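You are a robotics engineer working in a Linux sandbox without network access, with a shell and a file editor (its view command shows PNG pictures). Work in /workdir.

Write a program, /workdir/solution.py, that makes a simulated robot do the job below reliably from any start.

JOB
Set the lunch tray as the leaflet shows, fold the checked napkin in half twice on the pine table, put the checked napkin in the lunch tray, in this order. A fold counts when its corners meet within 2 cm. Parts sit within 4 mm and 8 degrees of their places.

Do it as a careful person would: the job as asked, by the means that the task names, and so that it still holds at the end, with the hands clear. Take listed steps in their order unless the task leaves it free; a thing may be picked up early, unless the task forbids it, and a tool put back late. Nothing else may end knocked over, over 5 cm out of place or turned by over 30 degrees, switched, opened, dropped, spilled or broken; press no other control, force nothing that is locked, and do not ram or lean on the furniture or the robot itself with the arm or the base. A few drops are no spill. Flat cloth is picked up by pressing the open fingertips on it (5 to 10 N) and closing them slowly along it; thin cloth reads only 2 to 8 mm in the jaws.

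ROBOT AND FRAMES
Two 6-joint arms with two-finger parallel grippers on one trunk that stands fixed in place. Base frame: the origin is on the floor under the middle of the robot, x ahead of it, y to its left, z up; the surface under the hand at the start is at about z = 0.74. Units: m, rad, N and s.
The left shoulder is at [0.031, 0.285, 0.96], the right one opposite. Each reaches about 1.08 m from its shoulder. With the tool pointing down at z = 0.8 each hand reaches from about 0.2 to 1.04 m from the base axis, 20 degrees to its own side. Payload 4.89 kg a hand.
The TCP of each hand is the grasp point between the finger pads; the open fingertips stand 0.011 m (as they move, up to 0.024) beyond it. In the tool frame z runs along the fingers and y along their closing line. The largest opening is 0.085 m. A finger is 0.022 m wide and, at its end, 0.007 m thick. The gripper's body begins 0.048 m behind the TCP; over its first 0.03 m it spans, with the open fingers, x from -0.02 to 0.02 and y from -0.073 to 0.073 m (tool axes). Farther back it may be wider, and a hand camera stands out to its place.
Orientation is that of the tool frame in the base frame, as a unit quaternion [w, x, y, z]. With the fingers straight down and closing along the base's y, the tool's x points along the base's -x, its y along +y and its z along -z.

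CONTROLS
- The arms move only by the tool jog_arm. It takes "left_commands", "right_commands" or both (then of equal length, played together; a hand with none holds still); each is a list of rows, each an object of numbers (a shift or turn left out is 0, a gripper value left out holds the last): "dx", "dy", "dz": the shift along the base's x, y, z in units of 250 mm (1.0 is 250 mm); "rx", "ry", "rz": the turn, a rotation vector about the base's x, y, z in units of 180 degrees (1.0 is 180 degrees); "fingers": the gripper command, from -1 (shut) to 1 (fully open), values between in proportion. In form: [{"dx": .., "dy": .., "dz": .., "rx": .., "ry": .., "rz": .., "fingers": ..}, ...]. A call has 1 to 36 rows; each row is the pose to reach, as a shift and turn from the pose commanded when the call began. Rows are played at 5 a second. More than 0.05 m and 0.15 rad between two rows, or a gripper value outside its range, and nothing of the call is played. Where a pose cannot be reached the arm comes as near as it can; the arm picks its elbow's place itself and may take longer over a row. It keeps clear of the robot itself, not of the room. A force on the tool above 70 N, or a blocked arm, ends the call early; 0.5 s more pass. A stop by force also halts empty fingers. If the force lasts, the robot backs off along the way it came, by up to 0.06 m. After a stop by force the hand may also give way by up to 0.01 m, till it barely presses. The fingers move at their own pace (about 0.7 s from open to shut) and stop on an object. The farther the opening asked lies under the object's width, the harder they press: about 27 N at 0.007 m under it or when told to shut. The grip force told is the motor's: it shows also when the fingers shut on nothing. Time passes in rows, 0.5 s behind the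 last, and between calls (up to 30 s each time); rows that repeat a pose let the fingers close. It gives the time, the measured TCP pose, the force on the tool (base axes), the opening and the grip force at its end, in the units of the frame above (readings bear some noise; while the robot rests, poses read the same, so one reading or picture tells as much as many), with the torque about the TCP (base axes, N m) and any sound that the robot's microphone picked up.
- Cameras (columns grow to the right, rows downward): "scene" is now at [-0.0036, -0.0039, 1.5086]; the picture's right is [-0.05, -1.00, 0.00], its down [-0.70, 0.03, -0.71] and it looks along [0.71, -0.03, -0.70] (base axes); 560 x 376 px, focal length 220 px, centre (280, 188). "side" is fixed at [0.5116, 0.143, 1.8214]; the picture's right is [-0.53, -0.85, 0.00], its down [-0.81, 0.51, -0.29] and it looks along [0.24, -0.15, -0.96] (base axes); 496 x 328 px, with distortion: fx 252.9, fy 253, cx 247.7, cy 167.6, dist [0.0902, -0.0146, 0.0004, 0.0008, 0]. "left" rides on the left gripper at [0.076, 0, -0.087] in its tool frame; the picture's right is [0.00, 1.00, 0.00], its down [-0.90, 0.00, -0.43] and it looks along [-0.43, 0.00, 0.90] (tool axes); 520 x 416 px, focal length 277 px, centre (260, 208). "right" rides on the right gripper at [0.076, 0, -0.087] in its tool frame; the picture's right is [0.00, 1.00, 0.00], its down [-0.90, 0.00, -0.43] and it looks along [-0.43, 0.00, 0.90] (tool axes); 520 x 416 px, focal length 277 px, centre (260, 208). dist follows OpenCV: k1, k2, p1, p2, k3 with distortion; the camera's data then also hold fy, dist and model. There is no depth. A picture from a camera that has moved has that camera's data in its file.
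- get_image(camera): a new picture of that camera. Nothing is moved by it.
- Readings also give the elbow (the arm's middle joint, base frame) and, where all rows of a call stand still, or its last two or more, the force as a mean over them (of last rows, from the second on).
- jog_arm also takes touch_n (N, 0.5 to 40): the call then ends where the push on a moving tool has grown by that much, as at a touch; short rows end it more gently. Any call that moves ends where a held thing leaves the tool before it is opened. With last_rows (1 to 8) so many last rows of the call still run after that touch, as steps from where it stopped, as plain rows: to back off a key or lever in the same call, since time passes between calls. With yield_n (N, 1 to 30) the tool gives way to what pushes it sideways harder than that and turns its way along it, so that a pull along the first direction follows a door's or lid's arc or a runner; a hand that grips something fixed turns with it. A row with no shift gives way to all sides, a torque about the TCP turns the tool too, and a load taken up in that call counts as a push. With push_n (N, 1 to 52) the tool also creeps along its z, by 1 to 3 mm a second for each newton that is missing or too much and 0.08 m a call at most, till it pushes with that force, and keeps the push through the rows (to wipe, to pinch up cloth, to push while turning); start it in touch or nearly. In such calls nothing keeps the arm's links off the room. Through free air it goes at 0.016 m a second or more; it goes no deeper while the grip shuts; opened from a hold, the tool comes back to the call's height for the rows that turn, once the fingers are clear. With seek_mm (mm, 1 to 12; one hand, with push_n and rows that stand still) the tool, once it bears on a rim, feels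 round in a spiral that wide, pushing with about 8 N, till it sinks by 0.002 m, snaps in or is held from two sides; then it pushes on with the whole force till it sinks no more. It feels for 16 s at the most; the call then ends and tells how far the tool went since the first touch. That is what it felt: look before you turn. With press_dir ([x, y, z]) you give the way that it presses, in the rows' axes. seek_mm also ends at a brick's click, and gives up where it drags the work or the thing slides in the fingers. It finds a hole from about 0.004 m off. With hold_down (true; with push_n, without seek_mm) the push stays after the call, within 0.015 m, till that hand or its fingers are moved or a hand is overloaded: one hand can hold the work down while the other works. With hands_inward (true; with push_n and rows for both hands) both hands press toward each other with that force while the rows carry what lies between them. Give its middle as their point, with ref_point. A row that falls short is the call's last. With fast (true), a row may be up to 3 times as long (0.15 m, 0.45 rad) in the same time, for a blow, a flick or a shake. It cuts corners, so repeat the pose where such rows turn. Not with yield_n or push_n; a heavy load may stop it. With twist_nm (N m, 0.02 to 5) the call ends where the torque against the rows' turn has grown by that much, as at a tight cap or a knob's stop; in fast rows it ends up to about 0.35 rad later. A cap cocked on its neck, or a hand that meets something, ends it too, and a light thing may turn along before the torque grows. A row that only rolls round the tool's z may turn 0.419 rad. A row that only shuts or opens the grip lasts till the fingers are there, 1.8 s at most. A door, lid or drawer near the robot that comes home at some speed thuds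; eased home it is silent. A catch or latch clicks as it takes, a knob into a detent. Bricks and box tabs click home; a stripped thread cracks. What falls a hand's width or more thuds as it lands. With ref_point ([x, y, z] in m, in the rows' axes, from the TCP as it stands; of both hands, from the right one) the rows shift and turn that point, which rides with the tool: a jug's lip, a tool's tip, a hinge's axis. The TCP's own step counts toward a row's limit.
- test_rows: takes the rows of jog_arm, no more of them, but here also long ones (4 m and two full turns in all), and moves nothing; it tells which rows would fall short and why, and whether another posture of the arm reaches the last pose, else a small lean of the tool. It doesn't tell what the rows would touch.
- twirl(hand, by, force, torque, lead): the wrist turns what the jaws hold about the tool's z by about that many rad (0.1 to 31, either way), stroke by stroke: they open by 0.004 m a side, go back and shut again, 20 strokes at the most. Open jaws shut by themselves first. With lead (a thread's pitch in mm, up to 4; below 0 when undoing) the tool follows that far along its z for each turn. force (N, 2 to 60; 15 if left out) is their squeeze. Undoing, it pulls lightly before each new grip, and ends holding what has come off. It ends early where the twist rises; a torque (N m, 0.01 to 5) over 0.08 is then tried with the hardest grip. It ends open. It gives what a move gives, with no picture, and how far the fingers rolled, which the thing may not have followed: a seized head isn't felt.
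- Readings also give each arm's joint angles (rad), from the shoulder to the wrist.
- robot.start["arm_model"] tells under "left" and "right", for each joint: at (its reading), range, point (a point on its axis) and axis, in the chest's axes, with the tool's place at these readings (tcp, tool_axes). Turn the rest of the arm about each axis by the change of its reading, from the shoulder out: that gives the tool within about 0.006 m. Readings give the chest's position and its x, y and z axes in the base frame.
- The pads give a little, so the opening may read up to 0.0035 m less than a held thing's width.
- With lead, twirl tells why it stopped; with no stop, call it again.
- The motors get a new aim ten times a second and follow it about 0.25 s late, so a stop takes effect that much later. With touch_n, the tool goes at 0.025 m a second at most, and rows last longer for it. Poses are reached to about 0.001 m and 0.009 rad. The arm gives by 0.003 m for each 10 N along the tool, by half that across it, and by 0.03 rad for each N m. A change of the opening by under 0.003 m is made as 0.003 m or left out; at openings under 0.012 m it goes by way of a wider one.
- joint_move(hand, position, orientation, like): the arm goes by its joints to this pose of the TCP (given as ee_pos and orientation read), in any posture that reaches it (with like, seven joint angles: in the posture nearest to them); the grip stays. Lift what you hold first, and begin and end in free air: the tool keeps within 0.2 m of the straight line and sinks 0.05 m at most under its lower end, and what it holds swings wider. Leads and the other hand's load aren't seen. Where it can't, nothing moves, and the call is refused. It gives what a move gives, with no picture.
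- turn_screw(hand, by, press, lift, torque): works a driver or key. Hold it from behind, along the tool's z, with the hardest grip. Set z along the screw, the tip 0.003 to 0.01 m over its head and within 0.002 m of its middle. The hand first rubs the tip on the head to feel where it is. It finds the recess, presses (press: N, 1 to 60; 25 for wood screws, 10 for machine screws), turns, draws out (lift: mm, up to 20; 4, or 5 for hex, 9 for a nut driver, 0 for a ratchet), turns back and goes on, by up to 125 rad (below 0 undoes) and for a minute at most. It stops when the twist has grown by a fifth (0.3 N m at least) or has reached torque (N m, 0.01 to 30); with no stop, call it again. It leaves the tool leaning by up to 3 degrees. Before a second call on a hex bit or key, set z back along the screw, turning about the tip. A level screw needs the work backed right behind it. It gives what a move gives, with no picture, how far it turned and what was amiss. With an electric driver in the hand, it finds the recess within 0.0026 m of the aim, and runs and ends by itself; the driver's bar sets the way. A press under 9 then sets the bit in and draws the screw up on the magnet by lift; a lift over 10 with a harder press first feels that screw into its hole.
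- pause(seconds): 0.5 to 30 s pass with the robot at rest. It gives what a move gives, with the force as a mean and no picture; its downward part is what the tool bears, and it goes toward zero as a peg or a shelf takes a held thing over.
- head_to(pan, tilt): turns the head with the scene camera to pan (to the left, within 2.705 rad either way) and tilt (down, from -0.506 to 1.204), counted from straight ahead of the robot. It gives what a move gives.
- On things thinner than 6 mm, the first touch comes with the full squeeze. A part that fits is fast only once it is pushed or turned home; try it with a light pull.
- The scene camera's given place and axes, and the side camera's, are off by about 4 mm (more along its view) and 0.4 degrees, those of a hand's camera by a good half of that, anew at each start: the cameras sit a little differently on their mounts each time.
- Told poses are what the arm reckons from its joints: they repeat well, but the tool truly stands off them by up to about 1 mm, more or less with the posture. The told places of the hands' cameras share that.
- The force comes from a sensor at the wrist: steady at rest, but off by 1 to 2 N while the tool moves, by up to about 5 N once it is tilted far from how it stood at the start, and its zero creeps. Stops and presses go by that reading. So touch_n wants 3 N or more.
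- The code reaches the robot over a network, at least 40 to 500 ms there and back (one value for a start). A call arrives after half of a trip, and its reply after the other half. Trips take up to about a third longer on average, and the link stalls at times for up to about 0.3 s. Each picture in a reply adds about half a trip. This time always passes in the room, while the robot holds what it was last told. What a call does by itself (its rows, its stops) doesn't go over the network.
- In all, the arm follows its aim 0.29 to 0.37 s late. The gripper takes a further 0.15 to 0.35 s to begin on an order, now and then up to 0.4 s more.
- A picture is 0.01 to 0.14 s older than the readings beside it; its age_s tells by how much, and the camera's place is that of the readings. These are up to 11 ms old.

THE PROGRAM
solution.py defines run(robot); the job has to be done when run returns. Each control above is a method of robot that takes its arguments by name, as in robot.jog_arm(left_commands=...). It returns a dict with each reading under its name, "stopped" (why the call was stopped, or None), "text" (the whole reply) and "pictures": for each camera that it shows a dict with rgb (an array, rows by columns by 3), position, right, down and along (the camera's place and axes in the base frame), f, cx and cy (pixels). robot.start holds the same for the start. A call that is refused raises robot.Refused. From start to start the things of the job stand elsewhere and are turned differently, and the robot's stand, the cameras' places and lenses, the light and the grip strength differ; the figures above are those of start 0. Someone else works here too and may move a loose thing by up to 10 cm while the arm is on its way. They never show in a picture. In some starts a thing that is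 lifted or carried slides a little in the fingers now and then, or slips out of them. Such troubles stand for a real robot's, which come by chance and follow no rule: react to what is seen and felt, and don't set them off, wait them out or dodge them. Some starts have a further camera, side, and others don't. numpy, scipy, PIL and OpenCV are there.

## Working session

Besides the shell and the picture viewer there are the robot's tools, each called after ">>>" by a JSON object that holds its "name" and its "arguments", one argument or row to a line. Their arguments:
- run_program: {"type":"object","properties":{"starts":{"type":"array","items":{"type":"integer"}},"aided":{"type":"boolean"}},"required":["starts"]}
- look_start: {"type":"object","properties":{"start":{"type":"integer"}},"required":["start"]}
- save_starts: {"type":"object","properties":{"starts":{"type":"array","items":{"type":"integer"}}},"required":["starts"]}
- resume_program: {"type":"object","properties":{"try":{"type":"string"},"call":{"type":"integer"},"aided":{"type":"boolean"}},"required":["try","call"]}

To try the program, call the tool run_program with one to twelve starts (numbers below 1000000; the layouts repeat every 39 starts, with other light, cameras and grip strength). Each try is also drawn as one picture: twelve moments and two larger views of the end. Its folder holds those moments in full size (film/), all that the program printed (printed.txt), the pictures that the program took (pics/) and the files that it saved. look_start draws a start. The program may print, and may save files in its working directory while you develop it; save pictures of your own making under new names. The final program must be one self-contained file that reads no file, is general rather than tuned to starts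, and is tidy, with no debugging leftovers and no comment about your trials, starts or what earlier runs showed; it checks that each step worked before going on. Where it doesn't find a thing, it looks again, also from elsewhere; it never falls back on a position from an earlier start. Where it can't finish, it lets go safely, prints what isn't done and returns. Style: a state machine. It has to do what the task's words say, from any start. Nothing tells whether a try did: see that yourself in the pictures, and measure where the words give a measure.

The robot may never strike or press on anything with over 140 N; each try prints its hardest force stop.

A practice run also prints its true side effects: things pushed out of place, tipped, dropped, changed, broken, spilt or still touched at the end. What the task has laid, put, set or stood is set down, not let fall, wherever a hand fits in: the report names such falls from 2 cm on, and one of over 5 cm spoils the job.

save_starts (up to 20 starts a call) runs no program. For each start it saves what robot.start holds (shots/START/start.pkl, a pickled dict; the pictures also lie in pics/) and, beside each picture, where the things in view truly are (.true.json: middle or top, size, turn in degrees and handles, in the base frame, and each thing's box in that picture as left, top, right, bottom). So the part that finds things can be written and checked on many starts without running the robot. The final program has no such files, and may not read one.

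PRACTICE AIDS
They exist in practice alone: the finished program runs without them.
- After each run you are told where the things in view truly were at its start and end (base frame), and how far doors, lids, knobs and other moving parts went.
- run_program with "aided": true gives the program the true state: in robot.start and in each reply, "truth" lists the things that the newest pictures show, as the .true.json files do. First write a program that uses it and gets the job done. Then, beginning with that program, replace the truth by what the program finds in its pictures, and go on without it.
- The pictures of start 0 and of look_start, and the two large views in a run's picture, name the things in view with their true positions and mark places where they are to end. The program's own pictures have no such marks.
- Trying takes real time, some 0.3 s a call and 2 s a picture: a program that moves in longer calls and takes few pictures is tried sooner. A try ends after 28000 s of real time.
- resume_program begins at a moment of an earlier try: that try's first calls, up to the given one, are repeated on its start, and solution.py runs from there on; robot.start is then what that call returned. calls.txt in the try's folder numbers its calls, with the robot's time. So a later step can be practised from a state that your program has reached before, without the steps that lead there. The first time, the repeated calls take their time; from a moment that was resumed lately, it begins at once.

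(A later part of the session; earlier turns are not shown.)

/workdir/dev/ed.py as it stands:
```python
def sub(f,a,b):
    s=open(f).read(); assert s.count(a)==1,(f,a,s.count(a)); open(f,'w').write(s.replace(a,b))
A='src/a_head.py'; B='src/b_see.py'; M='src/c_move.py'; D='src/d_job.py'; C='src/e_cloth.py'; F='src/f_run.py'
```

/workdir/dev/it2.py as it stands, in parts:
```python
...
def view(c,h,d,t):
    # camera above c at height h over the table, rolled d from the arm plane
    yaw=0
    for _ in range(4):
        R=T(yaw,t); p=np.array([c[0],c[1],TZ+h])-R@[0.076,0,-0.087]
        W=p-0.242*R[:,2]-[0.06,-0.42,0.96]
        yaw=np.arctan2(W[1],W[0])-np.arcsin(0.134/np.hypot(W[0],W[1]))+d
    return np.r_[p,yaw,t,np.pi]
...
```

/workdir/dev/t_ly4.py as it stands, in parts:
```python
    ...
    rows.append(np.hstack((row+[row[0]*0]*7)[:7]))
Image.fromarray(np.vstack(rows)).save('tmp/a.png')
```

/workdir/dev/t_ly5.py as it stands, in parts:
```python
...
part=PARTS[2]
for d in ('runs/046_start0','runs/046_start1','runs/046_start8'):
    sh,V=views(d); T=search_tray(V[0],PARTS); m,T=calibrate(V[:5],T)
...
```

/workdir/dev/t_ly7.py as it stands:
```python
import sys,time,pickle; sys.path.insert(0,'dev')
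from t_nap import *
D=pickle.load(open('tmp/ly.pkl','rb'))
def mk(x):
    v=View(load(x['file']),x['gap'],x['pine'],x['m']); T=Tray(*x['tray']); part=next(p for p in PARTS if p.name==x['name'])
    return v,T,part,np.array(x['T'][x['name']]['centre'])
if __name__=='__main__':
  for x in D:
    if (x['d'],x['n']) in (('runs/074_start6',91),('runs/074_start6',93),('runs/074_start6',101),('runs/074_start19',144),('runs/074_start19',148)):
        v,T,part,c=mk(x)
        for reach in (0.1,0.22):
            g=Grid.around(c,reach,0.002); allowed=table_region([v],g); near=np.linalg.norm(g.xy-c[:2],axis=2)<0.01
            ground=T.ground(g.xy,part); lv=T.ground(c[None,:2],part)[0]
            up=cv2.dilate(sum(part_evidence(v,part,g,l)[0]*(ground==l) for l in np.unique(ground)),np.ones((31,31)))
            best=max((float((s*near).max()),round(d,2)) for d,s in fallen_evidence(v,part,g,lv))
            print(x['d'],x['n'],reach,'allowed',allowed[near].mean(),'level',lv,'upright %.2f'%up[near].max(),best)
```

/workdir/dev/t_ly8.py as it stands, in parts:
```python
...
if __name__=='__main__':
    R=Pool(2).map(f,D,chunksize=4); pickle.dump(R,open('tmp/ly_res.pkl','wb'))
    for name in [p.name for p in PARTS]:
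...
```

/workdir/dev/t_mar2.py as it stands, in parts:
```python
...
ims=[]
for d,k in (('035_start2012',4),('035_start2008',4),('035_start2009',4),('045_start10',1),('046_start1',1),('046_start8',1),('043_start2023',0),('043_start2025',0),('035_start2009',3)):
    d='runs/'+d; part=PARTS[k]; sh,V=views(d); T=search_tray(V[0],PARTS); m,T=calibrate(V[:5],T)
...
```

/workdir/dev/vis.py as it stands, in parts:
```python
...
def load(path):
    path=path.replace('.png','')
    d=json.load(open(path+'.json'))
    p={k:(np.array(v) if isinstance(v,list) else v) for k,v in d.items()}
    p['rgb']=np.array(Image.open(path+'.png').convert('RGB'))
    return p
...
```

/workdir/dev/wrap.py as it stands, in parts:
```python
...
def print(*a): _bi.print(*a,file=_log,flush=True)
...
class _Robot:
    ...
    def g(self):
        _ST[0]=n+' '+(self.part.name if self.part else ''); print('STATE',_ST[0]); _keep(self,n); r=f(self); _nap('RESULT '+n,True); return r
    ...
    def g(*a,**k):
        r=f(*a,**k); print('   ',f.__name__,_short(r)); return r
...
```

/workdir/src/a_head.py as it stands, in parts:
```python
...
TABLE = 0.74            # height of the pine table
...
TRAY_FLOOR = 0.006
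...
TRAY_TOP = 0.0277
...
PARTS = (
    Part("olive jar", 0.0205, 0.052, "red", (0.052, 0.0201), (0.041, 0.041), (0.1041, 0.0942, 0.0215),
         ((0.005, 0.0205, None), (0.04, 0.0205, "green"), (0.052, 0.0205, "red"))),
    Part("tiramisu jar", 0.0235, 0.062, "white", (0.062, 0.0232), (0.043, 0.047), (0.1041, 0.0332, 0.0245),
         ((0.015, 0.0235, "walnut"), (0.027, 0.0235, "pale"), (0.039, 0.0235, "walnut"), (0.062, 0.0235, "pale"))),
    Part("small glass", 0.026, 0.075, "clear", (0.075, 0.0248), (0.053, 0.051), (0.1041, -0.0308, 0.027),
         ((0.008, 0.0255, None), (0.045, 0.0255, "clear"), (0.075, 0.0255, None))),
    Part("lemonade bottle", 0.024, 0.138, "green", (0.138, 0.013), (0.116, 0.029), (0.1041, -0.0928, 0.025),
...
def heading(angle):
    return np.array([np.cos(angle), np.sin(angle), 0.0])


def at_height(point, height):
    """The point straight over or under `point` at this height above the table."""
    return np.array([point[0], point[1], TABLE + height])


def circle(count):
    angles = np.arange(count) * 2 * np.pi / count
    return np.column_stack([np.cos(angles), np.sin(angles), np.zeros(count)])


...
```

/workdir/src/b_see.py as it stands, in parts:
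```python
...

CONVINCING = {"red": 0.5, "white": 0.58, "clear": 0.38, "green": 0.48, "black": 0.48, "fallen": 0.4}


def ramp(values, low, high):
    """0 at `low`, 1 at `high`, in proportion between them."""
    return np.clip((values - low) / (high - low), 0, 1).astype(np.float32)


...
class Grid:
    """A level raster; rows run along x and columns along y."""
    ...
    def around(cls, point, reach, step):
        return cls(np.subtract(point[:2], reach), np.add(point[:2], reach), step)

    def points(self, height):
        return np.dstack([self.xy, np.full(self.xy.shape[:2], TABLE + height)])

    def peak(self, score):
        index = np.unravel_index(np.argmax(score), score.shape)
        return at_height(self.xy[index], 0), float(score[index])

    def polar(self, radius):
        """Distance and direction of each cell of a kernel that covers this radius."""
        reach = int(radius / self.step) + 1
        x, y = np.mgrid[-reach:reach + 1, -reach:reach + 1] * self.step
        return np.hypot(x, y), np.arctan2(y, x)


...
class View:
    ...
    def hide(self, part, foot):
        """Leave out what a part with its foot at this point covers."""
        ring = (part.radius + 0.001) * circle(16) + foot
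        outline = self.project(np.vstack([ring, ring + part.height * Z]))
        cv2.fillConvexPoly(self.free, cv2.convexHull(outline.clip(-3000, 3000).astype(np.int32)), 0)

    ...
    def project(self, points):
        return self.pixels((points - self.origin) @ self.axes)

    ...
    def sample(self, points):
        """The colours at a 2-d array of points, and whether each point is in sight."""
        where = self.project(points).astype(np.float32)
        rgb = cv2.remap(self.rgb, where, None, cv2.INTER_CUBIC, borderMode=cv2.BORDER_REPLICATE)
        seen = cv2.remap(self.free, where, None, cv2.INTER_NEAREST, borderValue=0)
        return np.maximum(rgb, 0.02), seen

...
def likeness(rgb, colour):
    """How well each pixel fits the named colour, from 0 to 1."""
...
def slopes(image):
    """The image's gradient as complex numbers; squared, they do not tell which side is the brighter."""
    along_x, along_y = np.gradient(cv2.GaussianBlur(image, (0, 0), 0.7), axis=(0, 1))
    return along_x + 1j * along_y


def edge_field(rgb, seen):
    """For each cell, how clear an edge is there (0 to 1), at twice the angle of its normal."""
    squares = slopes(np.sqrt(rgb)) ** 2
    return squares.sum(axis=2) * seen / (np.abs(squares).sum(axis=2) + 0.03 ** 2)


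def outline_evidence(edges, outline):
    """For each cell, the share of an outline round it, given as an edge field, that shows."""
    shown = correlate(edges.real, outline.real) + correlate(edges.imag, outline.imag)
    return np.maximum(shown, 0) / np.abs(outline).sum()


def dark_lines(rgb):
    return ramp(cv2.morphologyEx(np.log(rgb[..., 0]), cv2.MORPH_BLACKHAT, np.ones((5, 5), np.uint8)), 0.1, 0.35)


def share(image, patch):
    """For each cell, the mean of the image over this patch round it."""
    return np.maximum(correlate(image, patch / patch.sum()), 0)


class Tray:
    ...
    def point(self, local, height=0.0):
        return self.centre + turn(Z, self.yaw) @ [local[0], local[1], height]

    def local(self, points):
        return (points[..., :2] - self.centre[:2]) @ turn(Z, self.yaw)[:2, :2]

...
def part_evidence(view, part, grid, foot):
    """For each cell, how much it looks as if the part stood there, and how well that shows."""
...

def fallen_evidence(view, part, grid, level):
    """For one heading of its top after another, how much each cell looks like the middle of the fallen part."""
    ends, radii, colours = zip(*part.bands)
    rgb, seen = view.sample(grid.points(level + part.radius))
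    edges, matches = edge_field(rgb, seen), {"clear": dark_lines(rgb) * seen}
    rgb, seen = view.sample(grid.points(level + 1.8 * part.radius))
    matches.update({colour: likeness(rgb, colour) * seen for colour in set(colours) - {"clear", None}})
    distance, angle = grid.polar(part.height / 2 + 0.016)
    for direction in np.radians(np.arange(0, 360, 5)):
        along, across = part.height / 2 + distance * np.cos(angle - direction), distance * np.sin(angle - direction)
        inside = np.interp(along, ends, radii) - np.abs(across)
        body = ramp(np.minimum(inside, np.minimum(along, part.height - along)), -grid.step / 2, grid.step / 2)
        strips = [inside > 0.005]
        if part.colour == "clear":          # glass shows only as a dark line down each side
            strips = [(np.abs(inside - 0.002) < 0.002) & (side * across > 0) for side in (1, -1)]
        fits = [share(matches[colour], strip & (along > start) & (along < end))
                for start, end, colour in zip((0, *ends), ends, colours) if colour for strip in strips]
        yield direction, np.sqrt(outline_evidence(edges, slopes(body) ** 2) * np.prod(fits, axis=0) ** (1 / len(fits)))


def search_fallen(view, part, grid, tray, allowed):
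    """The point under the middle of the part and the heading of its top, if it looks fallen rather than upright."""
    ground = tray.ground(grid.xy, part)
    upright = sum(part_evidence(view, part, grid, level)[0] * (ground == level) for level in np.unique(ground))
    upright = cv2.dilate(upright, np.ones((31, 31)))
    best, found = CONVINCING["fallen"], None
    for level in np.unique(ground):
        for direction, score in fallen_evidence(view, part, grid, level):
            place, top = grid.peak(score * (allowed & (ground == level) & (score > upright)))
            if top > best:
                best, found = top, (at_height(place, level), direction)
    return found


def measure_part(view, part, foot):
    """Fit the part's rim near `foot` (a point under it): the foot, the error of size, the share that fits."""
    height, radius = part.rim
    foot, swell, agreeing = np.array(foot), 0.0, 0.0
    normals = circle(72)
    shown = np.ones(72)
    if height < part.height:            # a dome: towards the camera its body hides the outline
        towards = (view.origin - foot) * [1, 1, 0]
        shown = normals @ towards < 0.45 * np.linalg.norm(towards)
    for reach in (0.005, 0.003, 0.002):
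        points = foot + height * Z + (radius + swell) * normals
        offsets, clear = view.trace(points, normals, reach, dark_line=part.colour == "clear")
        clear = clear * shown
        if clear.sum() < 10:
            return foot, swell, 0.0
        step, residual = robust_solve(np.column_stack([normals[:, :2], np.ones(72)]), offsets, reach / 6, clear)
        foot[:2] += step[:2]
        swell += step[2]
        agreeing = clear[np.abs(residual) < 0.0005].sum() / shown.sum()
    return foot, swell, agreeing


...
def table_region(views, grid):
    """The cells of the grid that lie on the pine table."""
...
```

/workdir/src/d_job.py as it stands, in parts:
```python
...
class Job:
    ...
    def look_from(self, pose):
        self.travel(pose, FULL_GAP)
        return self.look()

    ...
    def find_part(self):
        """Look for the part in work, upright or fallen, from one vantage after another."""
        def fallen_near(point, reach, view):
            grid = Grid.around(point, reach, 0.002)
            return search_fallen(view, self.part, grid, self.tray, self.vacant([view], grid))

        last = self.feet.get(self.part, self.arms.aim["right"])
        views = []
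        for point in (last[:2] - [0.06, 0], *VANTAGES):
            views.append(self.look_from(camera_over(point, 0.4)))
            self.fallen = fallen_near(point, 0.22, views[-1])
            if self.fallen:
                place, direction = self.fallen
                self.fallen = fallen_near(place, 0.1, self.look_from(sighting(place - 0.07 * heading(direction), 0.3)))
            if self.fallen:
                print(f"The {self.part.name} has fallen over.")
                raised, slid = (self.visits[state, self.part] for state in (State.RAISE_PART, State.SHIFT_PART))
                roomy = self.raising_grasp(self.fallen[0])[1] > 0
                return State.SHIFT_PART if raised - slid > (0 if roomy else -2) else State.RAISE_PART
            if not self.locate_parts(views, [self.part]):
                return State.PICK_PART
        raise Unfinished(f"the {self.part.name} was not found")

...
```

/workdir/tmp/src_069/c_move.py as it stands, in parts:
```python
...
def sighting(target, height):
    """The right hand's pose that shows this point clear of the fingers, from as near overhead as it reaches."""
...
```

```bash
cd /workdir && time OMP_NUM_THREADS=1 python3 dev/t_ly8.py
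```

```text
olive jar
  fallen h0.4 true/up: 53/18 56/23 61/21 63/22 64/19 66/29 66/24 66/21 68/26 69/28 69/22 72/28
  fallen h0.3 true/up: 53/20 58/18 60/29 61/26 62/27 62/20 62/19 62/26 73/22
  upright fallen/up: 6/85 0/85 0/86 0/86 0/88 0/88 0/90 0/91 0/85 0/87 0/87 0/86 0/87 0/87 0/86 0/88 0/87 0/87 0/88 0/87 0/86 0/87 0/87 0/86 0/86
  false: 10/14 8/8 8/5 7/9 7/9 7/4 7/9 6/9 6/11 6/9 5/2 5/3
tiramisu jar
  fallen h0.4 true/up: 23/95 61/65 64/49 68/48 70/42 71/36 71/45 71/45 71/41 72/43 72/44 72/36 73/51 74/50
  fallen h0.3 true/up: 55/53 56/53 56/50 57/41 60/40 62/37 62/44 64/41 67/41 72/46 75/36 76/46
  upright fallen/up: 35/98 31/97 28/97 39/97 36/97 35/97 35/97 30/97 30/98 30/98 32/97 24/97
  false: 34/33 33/38 33/46 30/30 30/0 29/48 29/40 29/51 29/53 28/50 27/51 26/28
small glass
  fallen h0.4 true/up: 9/17 12/20 16/26 17/39 17/24 18/15 19/24 22/12 29/16 33/19 37/15 41/25 46/18 47/22 48/21 49/23 52/25 52/23 54/24 54/32 56/21 57/29 63/23 64/32
  fallen h0.3 true/up: 19/32 31/14 32/21 32/23 32/23 32/13 33/13 39/18 39/21 49/27 50/26 53/20 57/20 58/27 59/22 65/25
  upright fallen/up: 29/57 25/57
  false: 47/18 46/19 44/44 44/40 44/42 43/39 43/45 43/43 42/39 42/39 42/46 42/39
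lemonade bottle
  fallen h0.4 true/up: 59/31 60/32 60/32 60/34 61/23 61/24 61/33 61/30 62/24 62/28 62/26 63/26 63/31 64/33 65/30 66/35 69/29 69/31 73/34
  fallen h0.3 true/up: 68/33 68/35 69/31 69/31 69/33 69/30 69/30 69/35 69/32 70/31 70/36 70/33 70/31 70/31 71/31 71/30 71/33 72/36 72/29 72/37 75/36
  upright fallen/up: 3/75 2/81 1/82 1/82 2/81 1/81 1/81 1/81 1/81 1/80 0/79 1/81
  false: 41/34 40/33 40/31 39/29 39/33 39/31 39/37 39/35 39/33 39/29 39/31 38/30
salt cellar
  fallen h0.4 true/up: 93/75 93/73 94/76 95/74 95/73 95/74 95/74 95/74 96/73
  fallen h0.3 true/up: 94/73 94/72 94/75 95/70 95/72 96/73 96/71 96/76 96/70
  upright fallen/up: 69/94 69/95 70/95 68/94 67/94 61/95 61/96 66/94 59/96 49/96 42/95
  false: 77/60 75/55 73/59 70/56 70/54 69/55 68/52 68/51 67/54 66/51 64/50 63/53
pepper pot
  fallen h0.4 true/up: 61/45 66/50 69/52 71/52 75/55 79/59 86/63
  fallen h0.3 true/up: 66/52 71/55 73/49 73/51 73/55 80/55 88/62
  upright fallen/up: 
  false: 46/45 44/49 36/44 23/50 22/34 21/23 19/26 19/33 17/28 15/28 15/28 14/24
real	9m13.670s
user	18m4.334s
sys	0m1.985s
```

```bash
cd /workdir && cat > dev/t_ly9.py <<'E'
from t_ly7 import *
R=pickle.load(open('tmp/ly_res.pkl','rb'))
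L=[(r,x) for r,x in zip(R,D) if r['name']=='small glass' and r['tilt']>45 and r['seen'] and r['off']<0.24]
L.sort(key=lambda a:a[0]['true']); ims=[]
for r,x in L[:32]:
    v,T,part,c=mk(x); u=v.project(c); s=0.065*v.picture['f']/np.linalg.norm(v.origin-c)
    im=np.array(Image.fromarray(v.picture['rgb']).transform((190,190),Image.EXTENT,(u[0]-s,u[1]-s,u[0]+s,u[1]+s),Image.BICUBIC))
    cv2.putText(im,'%s %d %d'%(r['d'].replace('_start','/'),r['n'],100*r['true']),(2,12),0,0.42,(0,0,255),1); ims.append(im)
Image.fromarray(np.vstack([np.hstack(ims[k:k+8]) for k in range(0,32,8)])).save('tmp/a.png')
for name in ('salt cellar','small glass'):
    print([(r['d'],r['n'],int(100*r['false']),int(r['tilt'])) for r in sorted([r for r in R if r['name']==name],key=lambda r:-r['false'])[:10]])
print(L[0][1]['T']['small glass'])
E
python3 dev/t_ly9.py
```

```text
[('045_start10', 69, 77, 146), ('045_start10', 71, 75, 146), ('045_start11', 110, 73, 0), ('045_start11', 103, 70, 0), ('045_start11', 117, 70, 0), ('045_start11', 131, 69, 0), ('045_start11', 138, 68, 0), ('045_start11', 124, 68, 0), ('045_start11', 82, 67, 0), ('045_start11', 68, 66, 0)]
[('046_start1', 103, 47, 90), ('074_start1', 206, 46, 90), ('074_start1', 192, 44, 90), ('044_start5', 53, 44, 0), ('074_start1', 216, 44, 90), ('046_start1', 92, 43, 90), ('074_start1', 200, 43, 90), ('048_start1', 91, 43, 90), ('048_start8', 72, 42, 90), ('074_start1', 214, 42, 90)]
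{'name': 'small glass', 'centre': [0.763, -0.42, 0.766], 'size': [0.052, 0.052, 0.075], 'yaw': 166.0, 'tilt': 90, 'foot_top_z': [0.732, 0.8]}
```

View /workdir/tmp/a.png

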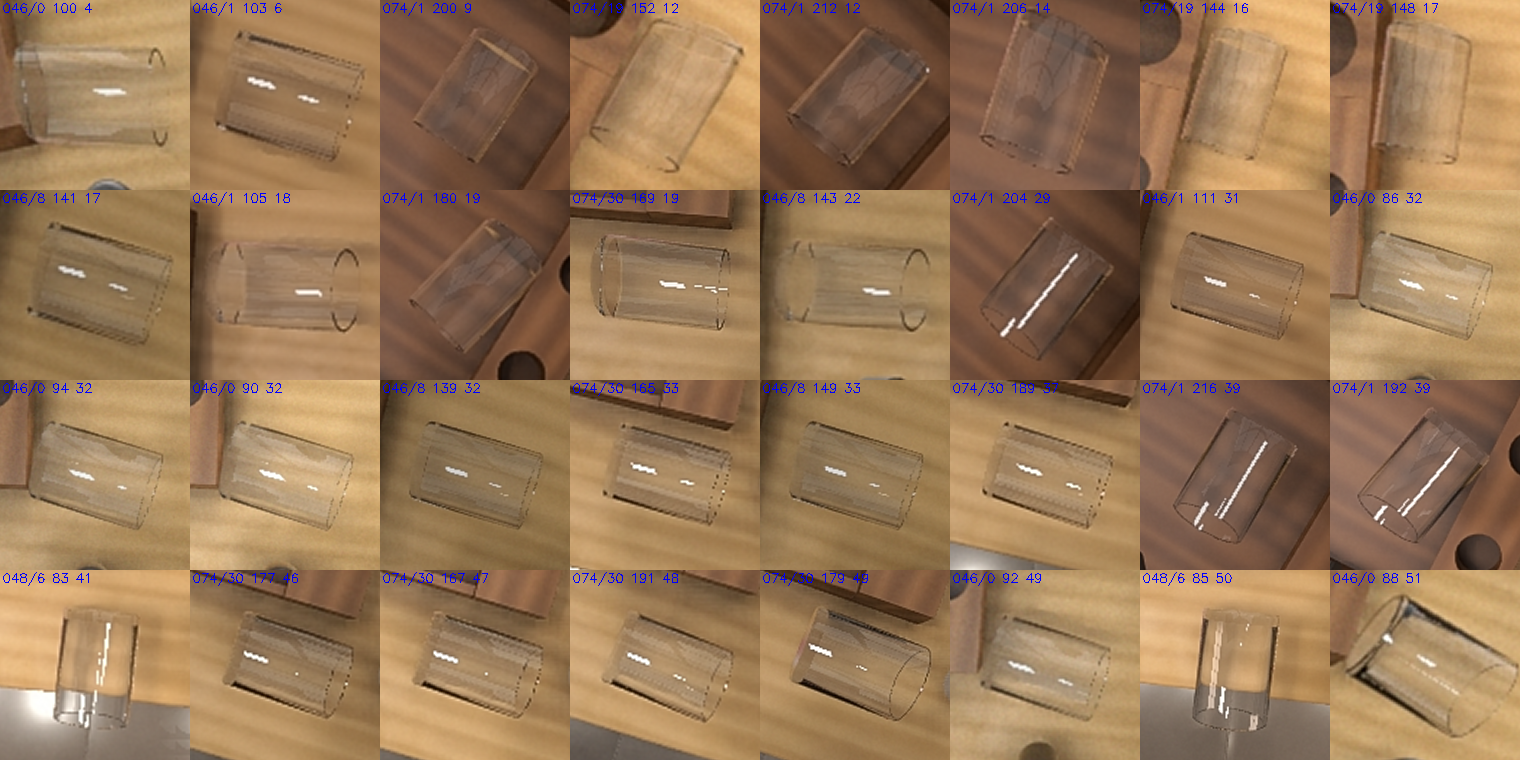

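```bash
cd /workdir && cat > dev/t_ly10.py <<'E'
from t_ly7 import *
want=[('046_start0',100),('046_start1',103),('074_start1',200),('074_start19',144),('074_start19',148),('046_start8',141),('074_start30',169),('074_start1',192),('048_start6',83),('074_start1',206)]
rows=[]
for x in D:
    if (x['d'][5:],x['n']) in want:
        v,T,part,c=mk(x); g=Grid.around(c,0.15,0.002); rgb,seen=v.sample(g.points(c[2]-TABLE))
        L=np.log(cv2.GaussianBlur(rgb,(0,0),1.0)); sat=L[...,0]-L[...,2]
        k=cv2.getStructuringElement(cv2.MORPH_ELLIPSE,(35,35))
        bh=cv2.morphologyEx(sat,cv2.MORPH_BLACKHAT,k); dk=cv2.morphologyEx(L[...,2],cv2.MORPH_BLACKHAT,k)
        g3=lambda a:np.repeat(np.clip(a,0,1)[...,None],3,2)
        rows.append(np.vstack([np.clip(rgb*x['pine']/255,0,1),g3(sat+0.6),g3(bh/0.4),g3(dk/0.6)]))
        m=np.linalg.norm(g.xy-c[:2],axis=2)<0.02; print(x['d'],x['n'],'bh',np.percentile(bh[m],[10,50,90]).round(2).tolist(),'dark',np.percentile(dk[m],[10,50,90]).round(2).tolist())
Image.fromarray((255*np.hstack(rows)).astype(np.uint8)).save('tmp/a.png')
E
python3 dev/t_ly10.py
```

```text
runs/046_start0 100 bh [0.07, 0.1, 0.2] dark [0.0, 0.07, 0.31]
runs/046_start1 103 bh [0.05, 0.1, 0.28] dark [0.0, 0.08, 0.2]
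runs/046_start8 141 bh [0.12, 0.14, 0.29] dark [0.0, 0.06, 0.23]
runs/048_start6 83 bh [0.02, 0.08, 0.25] dark [0.0, 0.18, 0.28]
runs/074_start1 192 bh [0.08, 0.14, 0.29] dark [0.0, 0.05, 0.13]
runs/074_start1 200 bh [0.11, 0.16, 0.24] dark [0.0, 0.03, 0.09]
runs/074_start1 206 bh [0.11, 0.16, 0.23] dark [0.0, 0.07, 0.18]
runs/074_start19 144 bh [0.17, 0.23, 0.27] dark [0.0, 0.03, 0.08]
runs/074_start19 148 bh [0.14, 0.21, 0.26] dark [0.0, 0.02, 0.08]
runs/074_start30 169 bh [0.08, 0.11, 0.2] dark [0.0, 0.06, 0.19]
```

View /workdir/tmp/a.png

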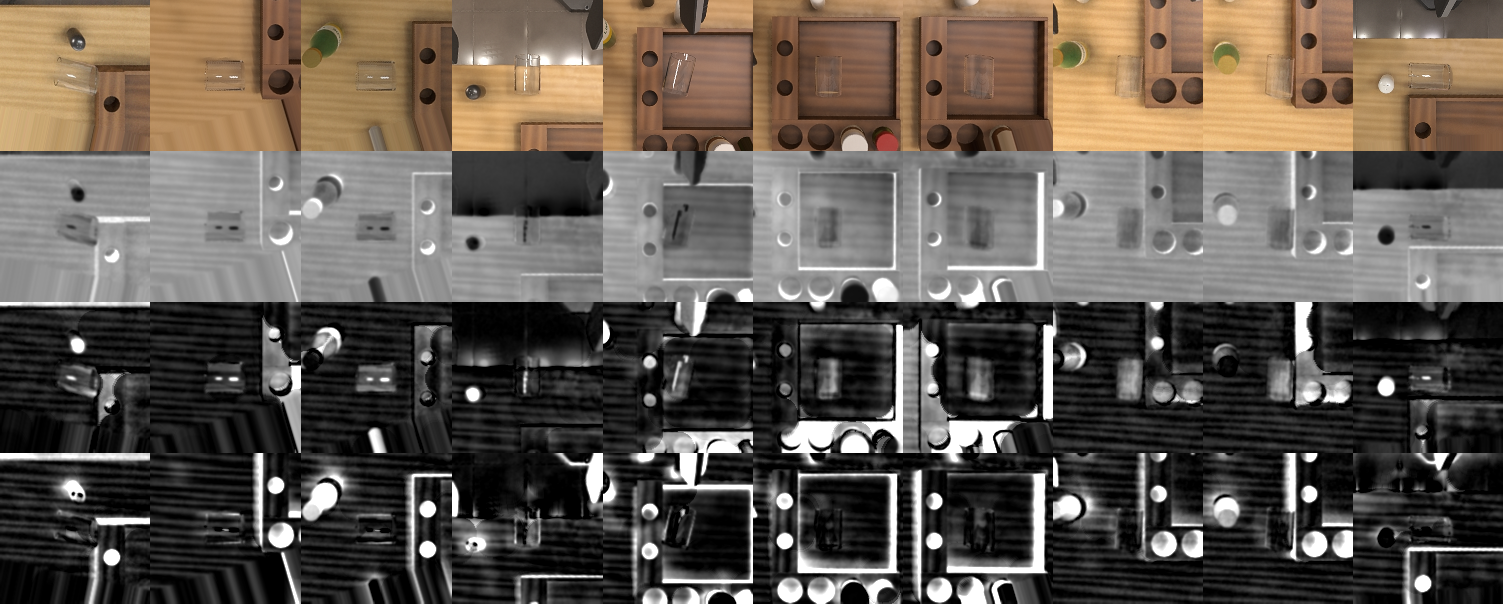

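```bash
cd /workdir && cat > dev/t_ly11.py <<'E'
from t_ly7 import *
from multiprocessing import Pool
from scipy.ndimage import median_filter
def veil(rgb):
    L=np.log(cv2.GaussianBlur(rgb,(0,0),0.8)); sat=L[...,0]-L[...,2]
    bg=cv2.medianBlur((128+100*sat).clip(0,255).astype(np.uint8),55)/100-1.28
    return bg-sat,sat
def f(x):
    v,T,part,c=mk(x); t=x['T'][x['name']]
    g=Grid.around(v.origin,0.22,0.002); allowed=table_region([v],g); dist=np.linalg.norm(g.xy-c[:2],axis=2)
    for n,o in x['T'].items():
        if n!=x['name'] and n in [p.name for p in PARTS] and np.abs(T.local(np.array(o['centre']))-next(p for p in PARTS if p.name==n).pocket[:2]).max()<0.004:
            allowed&=np.linalg.norm(g.xy-o['centre'][:2],axis=2)>next(p for p in PARTS if p.name==n).radius+0.01
    ground=T.ground(g.xy,part); out=[]
    distance, angle = g.polar(part.height / 2 + 0.024)
    for l in (0,TRAY_FLOOR,TRAY_TOP):
        rgb,seen=v.sample(g.points(l+part.radius)); edges=edge_field(rgb,seen); dv,sat=veil(rgb)
        m=ramp(dv,0.02,0.08)*seen; grey=ramp(dv,0.35,0.5)
        for d in np.radians(np.arange(0,180,5)):
            al,ac=distance*np.cos(angle-d),distance*np.sin(angle-d)
            beyond=np.maximum(np.abs(al)-part.height/2,np.abs(ac)-part.radius)
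            body=ramp(-beyond,-0.001,0.001)
            I=share(m,beyond<-0.002); O=share(m,(beyond>0.003)&(beyond<0.012)); G=share(grey,beyond<-0.002); E=outline_evidence(edges,slopes(body)**2)
            ok=allowed&(ground==l)&(I>0.4)
            idx=np.argwhere(ok)
            if len(idx): out.append(np.column_stack([dist[ok],np.full(len(idx),d),I[ok],O[ok],G[ok],E[ok],np.full(len(idx),l),g.xy[ok]]).astype(np.float32))
    seen=v.sample(c[None,None,:]+0.04*circle(12)[None])[1].min()
    A=np.vstack(out) if out else np.zeros((0,9))
    A=A[(A[:,2]-A[:,3]>0.2)]
    return dict(d=x['d'][5:],n=x['n'],tilt=t['tilt'],yaw=t['yaw'],c=c,h=v.origin[2]-TABLE,off=np.linalg.norm(v.origin[:2]-c[:2]),seen=seen,A=A)
if __name__=='__main__':
    pickle.dump(Pool(2).map(f,[x for x in D if x['name']=='small glass'],chunksize=2),open('tmp/ly_gl.pkl','wb'))
E
time OMP_NUM_THREADS=1 python3 dev/t_ly11.py; cat > dev/t_ly12.py <<'E'
import pickle,numpy as np
R=pickle.load(open('tmp/ly_gl.pkl','rb'))
def ev(name,fn):
    tr=[];fa=[];err=[];ang=[];wins=0
    for r in R:
        A=r['A']
        if not len(A): A=np.zeros((1,9))
        s=fn(*A[:,2:6].T); near=A[:,0]<0.015; far=A[:,0]>0.04
        f=(s*far).max(); fa.append(f)
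        if r['tilt']>45 and r['seen'] and r['off']<0.18:
            t=(s*near).max(); tr.append(t); i=np.argmax(s*near); wins+=t>f; err.append(A[i,0]*1000); ang.append(abs((np.degrees(A[i,1])-r['yaw'])%180-90))
    print(name,'wins %d/%d'%(wins,len(tr)),'\n  true',(100*np.sort(tr)[:16]).astype(int).tolist(),'med %d'%(100*np.median(tr)),'\n  false',(100*np.sort(fa)[::-1][:16]).astype(int).tolist(),'\n  err',np.percentile(err,[50,90,100]).round(1),'ang',np.percentile(ang,[50,90,100]).round(1))
c=lambda a:np.maximum(a,0)
ev('I-O-G',lambda I,O,G,E:c(I-O-G))
ev('sqrt((I-O-G)E)',lambda I,O,G,E:np.sqrt(c(I-O-G)*E))
ev('(I-O-2G)^2 E',lambda I,O,G,E:(c(I-O-2*G)**2*E)**(1/3))
ev('(I-O-2G)^3 E',lambda I,O,G,E:(c(I-O-2*G)**3*E)**(1/4))
E
python3 dev/t_ly12.py
```

```text
I-O-G wins 36/39 
  true [0, 32, 40, 64, 67, 69, 69, 70, 73, 73, 76, 76, 77, 78, 78, 79] med 81 
  false [76, 75, 69, 68, 67, 66, 64, 64, 62, 61, 60, 60, 60, 60, 59, 58] 
  err [ 4.   8.5 14.8] ang [ 1.  9. 16.]
sqrt((I-O-G)E) wins 37/39 
  true [0, 27, 40, 41, 43, 45, 48, 49, 49, 50, 50, 51, 53, 54, 55, 55] med 57 
  false [52, 51, 51, 51, 49, 48, 47, 47, 45, 45, 45, 44, 44, 44, 43, 43] 
  err [ 2.9  6.7 10.6] ang [ 1.  4. 13.]
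(I-O-2G)^2 E wins 37/39 
  true [0, 26, 43, 45, 45, 49, 54, 55, 55, 58, 59, 59, 59, 60, 61, 61] med 62 
  false [57, 57, 55, 54, 52, 52, 49, 48, 47, 47, 47, 47, 46, 46, 45, 45] 
  err [ 3.1  8.4 14.7] ang [ 1.   4.2 13. ]
(I-O-2G)^3 E wins 37/39 
  true [0, 26, 42, 48, 50, 53, 56, 58, 60, 61, 63, 63, 63, 64, 64, 64] med 66 
  false [61, 60, 57, 57, 55, 55, 52, 50, 49, 49, 49, 48, 48, 48, 48, 47] 
  err [ 3.2  7.  14.7] ang [ 1.  3. 13.]
real	0m47.238s
user	1m32.089s
sys	0m0.261s
```

```bash
cd /workdir && cat > dev/t_ly13.py <<'E'
from t_ly7 import *
R=pickle.load(open('tmp/ly_gl.pkl','rb')); G=[x for x in D if x['name']=='small glass']
fn=lambda I,O,G,E:(np.maximum(I-O-2*G,0)**3*E)**(1/4)
L=[];W=[]
for r,x in zip(R,G):
    A=r['A']
    if not len(A): continue
    s=fn(*A[:,2:6].T); i=np.argmax(s*(A[:,0]>0.04)); L.append((s[i],A[i],x))
    if r['tilt']>45 and r['seen'] and r['off']<0.18:
        i=np.argmax(s*(A[:,0]<0.015)); W.append((s[i]*(A[i,0]<0.015),A[i],x))
L.sort(key=lambda a:-a[0]); W.sort(key=lambda a:a[0]); ims=[]
for k,(s,a,x) in enumerate(L[:18]+W[:6]):
    v,T,part,c=mk(x); p=at_height(a[7:9] if k<18 else c,a[6]+0.026); g=Grid.around(p,0.1,0.001)
    im=(np.clip(v.sample(g.points(a[6]+0.026))[0]*x['pine'],0,255)).astype(np.uint8)[:200,:200].copy()
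    cv2.putText(im,'%d I%d O%d G%d E%d l%d'%(100*s,*(100*a[2:6]),1000*a[6]),(2,12),0,0.38,(0,255,255),1); cv2.putText(im,'%s %d'%(x['d'][5:],x['n']),(2,195),0,0.38,(0,255,255),1); ims.append(im)
Image.fromarray(np.vstack([np.hstack(ims[k:k+6]) for k in range(0,24,6)])).save('tmp/a.png')
E
python3 dev/t_ly13.py
```

```text
(no output)
```

View /workdir/tmp/a.png

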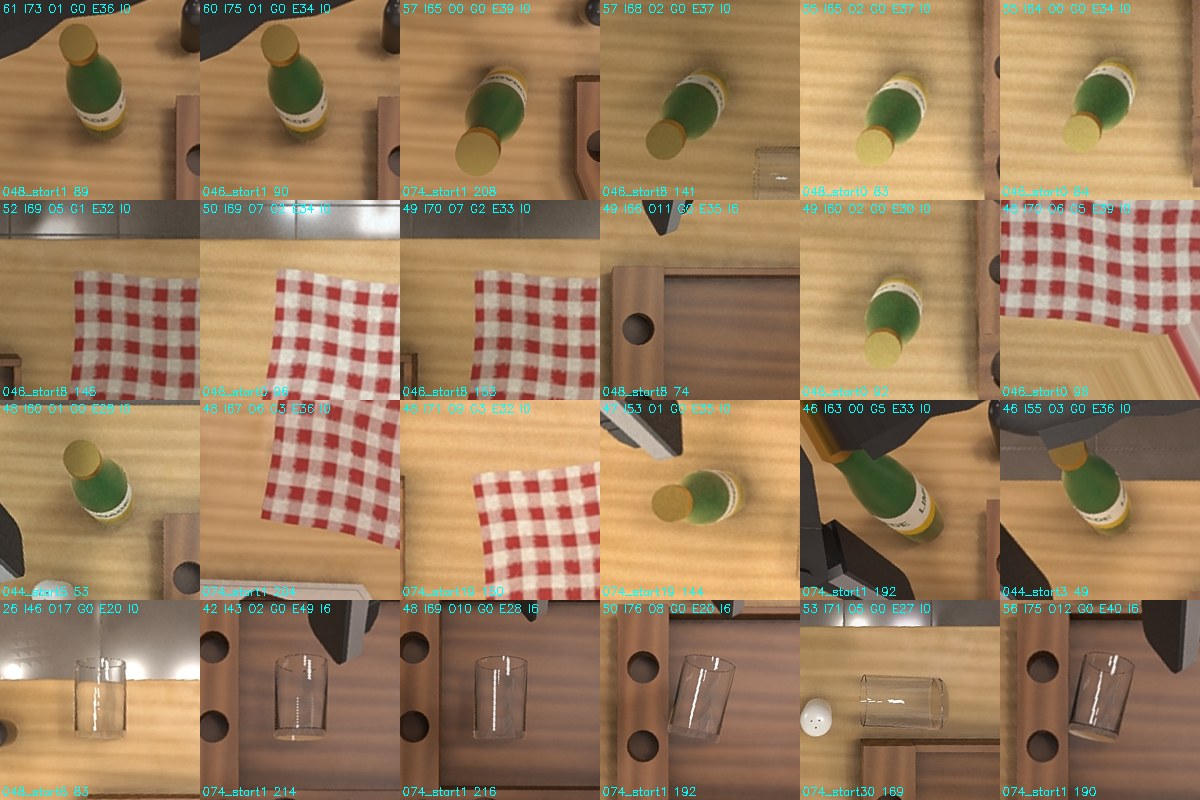

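```bash
cd /workdir && cat > dev/t_ly14.py <<'E'
from t_ly7 import *
R=pickle.load(open('tmp/ly_gl.pkl','rb')); G=[x for x in D if x['name']=='small glass']
fn=lambda I,O,G,E:(np.maximum(I-O-2*G,0)**3*E)**(1/4)
def rim(v,part,place,d,lo):
    dark=ramp(cv2.morphologyEx(np.log(v.rgb[...,0]),cv2.MORPH_BLACKHAT,np.ones((5,5),np.uint8)),*lo)*v.free
    ring=part.rim[1]*circle(48); ring=ring[:,:1]*heading(d+np.pi/2)+ring[:,1:2]*Z
    g=Grid.around(place+part.height/2*heading(d),0.007,0.001)
    c=g.points(place[2]-TABLE+part.radius).reshape(-1,1,3)
    return cv2.remap(dark,v.project(c+ring).astype(np.float32),None,cv2.INTER_LINEAR).mean(axis=1).max()
def sides(v,part,place,d,lo):
    al=np.arange(-0.03,0.0301,0.002); ac=np.arange(-0.034,0.0341,0.001)
    rgb,seen=v.sample(place+part.radius*Z+al[:,None,None]*heading(d)+ac[None,:,None]*heading(d+np.pi/2))
    dk=ramp(cv2.morphologyEx(np.log(rgb[...,0]),cv2.MORPH_BLACKHAT,np.ones((1,9),np.uint8)),*lo)[:,np.abs(ac)>0.016].mean(axis=1)
    return dk[al<0].mean()-dk[al>0].mean()
for r,x in zip(R,G):
    A=r['A']
    if not(len(A) and r['tilt']>45 and r['seen'] and r['off']<0.18): continue
    s=fn(*A[:,2:6].T); i=np.argmax(s*(A[:,0]<0.015)); a=A[i]
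    v,T,part,c=mk(x); p=at_height(a[7:9],a[6]); d=a[1]
    if heading(d)@[-1,-1,0]<0: d+=np.pi
    lo=(0.03,0.3)
    print(r['d'],r['n'],'h%.1f'%r['h'],'dir %3d'%np.degrees(d),'camera along %+.2f across %+.2f'%((v.origin-c)@heading(d),(v.origin-c)@heading(d+np.pi/2)),'rim %2d vs %2d'%(100*rim(v,part,p,d,lo),100*rim(v,part,p,d+np.pi,lo)),'sides %+d'%(100*sides(v,part,p,d,lo)))
E
python3 dev/t_ly14.py
```

```text
046_start0 84 h0.4 dir 254 camera along -0.05 across +0.04 rim 36 vs 38 sides +8
046_start0 86 h0.3 dir 254 camera along +0.01 across -0.04 rim 36 vs 21 sides +4
046_start0 90 h0.3 dir 260 camera along +0.00 across -0.04 rim 20 vs 20 sides +3
046_start0 92 h0.4 dir 254 camera along -0.02 across +0.05 rim 33 vs 22 sides +4
046_start0 94 h0.3 dir 254 camera along +0.01 across -0.04 rim 33 vs 21 sides +4
046_start1 90 h0.4 dir 270 camera along -0.06 across -0.06 rim 28 vs 39 sides +8
046_start1 92 h0.3 dir 270 camera along -0.13 across -0.04 rim 26 vs 68 sides +6
046_start1 105 h0.4 dir 270 camera along +0.17 across -0.01 rim 16 vs 11 sides -1
046_start1 111 h0.3 dir 270 camera along +0.01 across -0.04 rim 33 vs 24 sides +1
046_start8 137 h0.4 dir 270 camera along -0.06 across -0.06 rim 34 vs 40 sides +7
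046_start8 139 h0.3 dir 270 camera along +0.01 across -0.04 rim 29 vs 22 sides +5
046_start8 143 h0.4 dir 270 camera along +0.17 across +0.01 rim 52 vs 16 sides -6
046_start8 149 h0.3 dir 270 camera along +0.01 across -0.04 rim 38 vs 23 sides +5
048_start0 83 h0.4 dir 254 camera along -0.05 across +0.05 rim 27 vs 40 sides +5
048_start0 85 h0.3 dir 254 camera along -0.06 across -0.03 rim 30 vs 28 sides +5
048_start1 89 h0.4 dir 270 camera along -0.07 across -0.06 rim 27 vs 37 sides +10
048_start1 91 h0.3 dir 270 camera along -0.06 across -0.04 rim 31 vs 31 sides +6
048_start6 83 h0.4 dir 180 camera along -0.02 across +0.00 rim  5 vs 33 sides +0
048_start8 72 h0.4 dir 270 camera along -0.06 across -0.06 rim 36 vs 39 sides +7
048_start8 74 h0.3 dir 270 camera along -0.05 across -0.03 rim 28 vs 38 sides +7
074_start1 180 h0.4 dir 169 camera along +0.07 across +0.01 rim 22 vs 20 sides -8
074_start1 190 h0.4 dir 180 camera along -0.08 across +0.02 rim 20 vs 38 sides +16
074_start1 192 h0.3 dir 180 camera along -0.03 across +0.03 rim 17 vs  2 sides +1
074_start1 200 h0.4 dir 180 camera along +0.05 across -0.00 rim 33 vs 16 sides +2
074_start1 204 h0.4 dir 180 camera along -0.04 across -0.09 rim 34 vs 12 sides +2
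074_start1 212 h0.4 dir 180 camera along +0.10 across -0.08 rim 28 vs 19 sides +3
074_start1 214 h0.4 dir 180 camera along -0.08 across +0.06 rim 32 vs 52 sides +5
074_start1 216 h0.3 dir 180 camera along -0.03 across +0.02 rim 44 vs  9 sides +1
074_start19 144 h0.4 dir 175 camera along +0.06 across +0.00 rim 28 vs  9 sides -1
074_start19 148 h0.4 dir 175 camera along +0.09 across +0.12 rim 26 vs 18 sides +7
074_start30 165 h0.4 dir 270 camera along -0.01 across -0.04 rim 34 vs 26 sides -1
074_start30 167 h0.4 dir 270 camera along -0.04 across +0.01 rim 37 vs 33 sides +1
074_start30 169 h0.3 dir 265 camera along +0.08 across -0.03 rim 29 vs 20 sides +1
074_start30 177 h0.4 dir 270 camera along -0.04 across +0.01 rim 36 vs 32 sides +1
074_start30 179 h0.3 dir 270 camera along -0.06 across -0.04 rim 40 vs 28 sides +2
074_start30 189 h0.4 dir 265 camera along +0.00 across -0.06 rim 41 vs 28 sides +3
074_start30 191 h0.4 dir 265 camera along -0.03 across +0.03 rim 42 vs 34 sides +0
074_start30 193 h0.3 dir 265 camera along -0.05 across -0.03 rim 40 vs 26 sides +5
```

```bash
cd /workdir && python3 - <<'E'
import sys; sys.path.insert(0,'dev')
from ed import *
sub(A, '''((0.008, 0.0255, None), (0.045, 0.0255, "clear"), (0.075, 0.0255, None))),''', '''((0.075, 0.0255, None),)),''')
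sub(B, '''CONVINCING = {"red": 0.5, "white": 0.58, "clear": 0.38, "green": 0.48, "black": 0.48, "fallen": 0.4}
''', '''CONVINCING = {"red": 0.5, "white": 0.58, "clear": 0.38, "green": 0.48, "black": 0.48, "fallen": 0.4}
''')
sub(B, '''def dark_lines(rgb):
    return ramp(cv2.morphologyEx(np.log(rgb[..., 0]), cv2.MORPH_BLACKHAT, np.ones((5, 5), np.uint8)), 0.1, 0.35)
''', '''def dark_lines(rgb, faintest=0.1):
    depth = cv2.morphologyEx(np.log(rgb[..., 0]), cv2.MORPH_BLACKHAT, np.ones((5, 5), np.uint8))
    return ramp(depth, faintest, faintest + 0.25)


def veil(rgb):
    """1 where wood seems to show through glass, a little greyer than round about; below 0 on other things."""
    red, _, blue = np.moveaxis(np.log(cv2.GaussianBlur(rgb, (0, 0), 0.8)), -1, 0)
    warmth = (128 + 100 * (red - blue)).clip(0, 255)
    greyer = cv2.medianBlur(warmth.astype(np.uint8), 55) - warmth
    return ramp(greyer, 2, 8) - 2 * np.max([ramp(greyer, 35, 50), likeness(rgb, "green"), likeness(rgb, "red")], axis=0)
''')
s=open(B).read()
a=s.index('def fallen_evidence'); b=s.index('def measure_part')
s=s[:a]+'''def fallen_evidence(view, part, grid, level):
    """For one heading of its top after another, how much each cell looks like the middle of the fallen part."""
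    ends, radii, colours = zip(*part.bands)
    rgb, seen = view.sample(grid.points(level + part.radius))
    edges, veiled = edge_field(rgb, seen), veil(rgb) * seen
    rgb, seen = view.sample(grid.points(level + 1.8 * part.radius))
    matches = {colour: likeness(rgb, colour) * seen for colour in colours if colour}
    distance, angle = grid.polar(part.height / 2 + 0.02)
    for direction in np.radians(np.arange(0, 360, 5)):
        along, across = part.height / 2 + distance * np.cos(angle - direction), distance * np.sin(angle - direction)
        inside = np.interp(along, ends, radii) - np.abs(across)
        depth = np.minimum(inside, np.minimum(along, part.height - along))
        fits = [share(matches[colour], (inside > 0.005) & (along > start) & (along < end))
                for start, end, colour in zip((0, *ends), ends, colours) if colour]
        if part.colour == "clear":
            fits = [np.maximum(share(veiled, depth > 0.002) - share(veiled, np.abs(depth + 0.007) < 0.005), 0)]
        outline = slopes(ramp(depth, -grid.step / 2, grid.step / 2)) ** 2
        yield direction, np.sqrt(outline_evidence(edges, outline) * np.prod(fits, axis=0) ** (1 / len(fits)))


def mouth_evidence(view, part, place, direction):
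    """How much this end of the fallen glass looks like its mouth: a dark rim, and sides less dark than at the foot."""
    dark = dark_lines(view.rgb, 0.03) * view.free
    along, across, middle = heading(direction), heading(direction + np.pi / 2), place + part.radius * Z
    centres = Grid.around(middle + part.height / 2 * along, 0.007, 0.001).points(middle[2] - TABLE).reshape(-1, 1, 3)
    rims = centres + part.rim[1] * circle(48)[:, :2] @ [across, Z]
    sides = middle + np.r_[0:0.03:0.002][:, None, None] * along + 0.001 * np.r_[-34:-16, 17:35][:, None] * across
    rims, sides = (cv2.remap(dark, view.project(points).astype(np.float32), None, cv2.INTER_LINEAR).mean(axis=1)
                   for points in (rims, sides))
    return rims.max() - 3 * sides.mean()


def search_fallen(view, part, grid, tray, allowed):
    """The point under the middle of the part and the heading of its top, if it looks fallen rather than upright."""
    ground = tray.ground(grid.xy, part)
    upright = sum(part_evidence(view, part, grid, level)[0] * (ground == level) for level in np.unique(ground))
    upright = cv2.dilate(upright, np.ones((31, 31)))
    best, found = CONVINCING["fallen"], None
    for level in np.unique(ground):
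        for direction, score in fallen_evidence(view, part, grid, level):
            place, top = grid.peak(score * (allowed & (ground == level) & (score > 0.88 * upright)))
            if top > best:
                best, found = top, (at_height(place, level), direction)
    if found and part.colour == "clear":
        place, direction = found
        return place, max((direction, direction + np.pi), key=lambda end: mouth_evidence(view, part, place, end))
    return found


'''+s[b:]
open(B,'w').write(s)
sub(D, '''            grid = Grid.around(point, reach, 0.002)
            return search_fallen''', '''            grid = Grid.around(point, reach, 0.002)
            for part in self.seated:
                view.hide(part, self.feet[part])
            return search_fallen''')
sub(D, '''                place, direction = self.fallen
                self.fallen = fallen_near(place, 0.1, self.look_from(sighting(place - 0.07 * heading(direction), 0.3)))
''', '''                self.fallen = fallen_near(self.fallen[0], 0.12, self.look_from(sighting(self.fallen[0], 0.3)))
''')
E
awk 'length>120{print FILENAME": "FNR": "length}' src/*.py
cat > dev/t_ly15.py <<'E'
from t_ly7 import *
from multiprocessing import Pool
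src=open('src/b_see.py').read(); a=src.index('def search_fallen'); b=src.index('def measure_part')
exec(src[a:b].replace('best, found = CONVINCING["fallen"], None','global BEST; best, found = 0.2, None').replace('    if found and part.colour','    BEST=best\n    if found and part.colour'))
def f(x):
    v,T,part,c=mk(x); t=x['T'][x['name']]
    g=Grid.around(v.origin,0.22,0.002); allowed=table_region([v],g)
    for p in PARTS:
        o=x['T'].get(p.name)
        if o and p!=part and np.abs(T.local(np.array(o['centre']))-p.pocket[:2]).max()<0.004:
            foot=T.point(p.pocket,TRAY_FLOOR); v.hide(p,foot); allowed&=np.linalg.norm(g.xy-foot[:2],axis=2)>p.radius+0.01
    r=search_fallen(v,part,g,T,allowed)
    seen=mk(x)[0].sample(c[None,None,:]+0.035*circle(12)[None])[1].min()
    return dict(d=x['d'][5:],n=x['n'],name=x['name'],tilt=t['tilt'],h=v.origin[2]-TABLE,off=np.linalg.norm(v.origin[:2]-c[:2]),seen=seen,best=BEST if r else 0,err=np.linalg.norm((r[0]-c)[:2]) if r else 1,dir=np.degrees(r[1])%360 if r else 0,loc=T.local(r[0]).round(3) if r else None)
if __name__=='__main__':
    names=sys.argv[1:] or [p.name.split()[-1] for p in PARTS]
    R=Pool(2).map(f,[x for x in D if x['name'].split()[-1] in names or x['name'].split()[0] in names],chunksize=2); pickle.dump(R,open('tmp/ly_res2.pkl','wb'))
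    for name in [p.name for p in PARTS]:
        L=[r for r in R if r['name']==name]
        if not L: continue
        F=[r for r in L if r['tilt']>45 and r['seen'] and r['off']<0.18]
        print(name,'\n  hits',' '.join('%d'%(100*r['best']) for r in sorted(F,key=lambda r:r['best']) if r['err']<0.015),'\n  err',np.percentile([1000*r['err'] for r in F if r['err']<0.015],[50,90,100]),'close',np.percentile([1000*r['err'] for r in F if r['err']<0.015 and r['h']<0.35],[50,90,100]))
        print('  missed',[(r['d'],r['n'],int(100*r['best'])) for r in F if r['err']>=0.015])
        print('  false',[(r['d'],r['n'],int(100*r['best']),int(r['tilt']),r['loc'].tolist()) for r in sorted(L,key=lambda r:-r['best']) if (r['err']>=0.03 or r['tilt']<45) and r['best']>0.36][:10])
        if 'glass' in name: print('  dirs',' '.join('%d%s'%(r['dir'],'c'*int(r['h']<0.35)) for r in F if r['err']<0.015))
E
time OMP_NUM_THREADS=1 python3 dev/t_ly15.py glass salt pepper tiramisu
```

```text
tiramisu jar 
  hits 55 56 56 57 60 62 62 64 64 67 68 70 71 71 71 71 72 72 72 72 73 74 75 76 
  err [2.2 3.3 4.1] close [2.2 3.3 3.4]
  missed [('074_start30', 127, 0)]
  false []
small glass 
  hits 29 41 42 43 46 47 48 48 48 50 52 53 53 54 55 55 55 56 56 57 57 57 57 57 58 58 58 59 59 59 59 60 60 60 61 64 64 67 
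  err [ 3.3  7.9 11.5] close [ 3.2  4.6 11.5]
  missed [('048_start6', 83, 29)]
  false [('044_start3', 49, 43, 0, [-0.09, 0.075]), ('044_start5', 53, 41, 0, [-0.102, -0.041]), ('046_start1', 101, 38, 90, [0.174, -0.046])]
  dirs 255 255c 255c 255 255c 270 90c 270 270c 270 270c 270 270c 255 255c 270 270c 180c 270 270c 170 180 160c 180 175 180 0 180c 350 175 270 270 270c 90 270c 265 265 265c
salt cellar 
  hits 93 93 94 94 94 94 95 95 95 95 95 95 95 96 96 96 96 96 
  err [1.4 2.5 3.4] close [1.4 2.2 3.4]
  missed []
  false [('045_start10', 69, 77, 146, [-0.006, -0.221]), ('045_start10', 71, 75, 146, [-0.015, -0.213]), ('045_start11', 110, 73, 0, [0.104, -0.229]), ('045_start11', 103, 70, 0, [0.106, -0.229]), ('045_start11', 117, 70, 0, [0.12, -0.233]), ('045_start11', 82, 69, 0, [0.119, -0.234]), ('045_start11', 131, 69, 0, [0.118, -0.233]), ('045_start11', 68, 69, 0, [0.12, -0.234]), ('045_start11', 138, 68, 0, [0.111, -0.231]), ('045_start11', 124, 68, 0, [0.111, -0.231])]
pepper pot 
  hits 61 66 66 69 71 71 73 73 73 75 79 80 86 88 
  err [1.4 1.8 2.5] close [1.6 2.1 2.5]
  missed []
  false []
real	4m39.279s
user	9m9.310s
sys	0m0.968s
```

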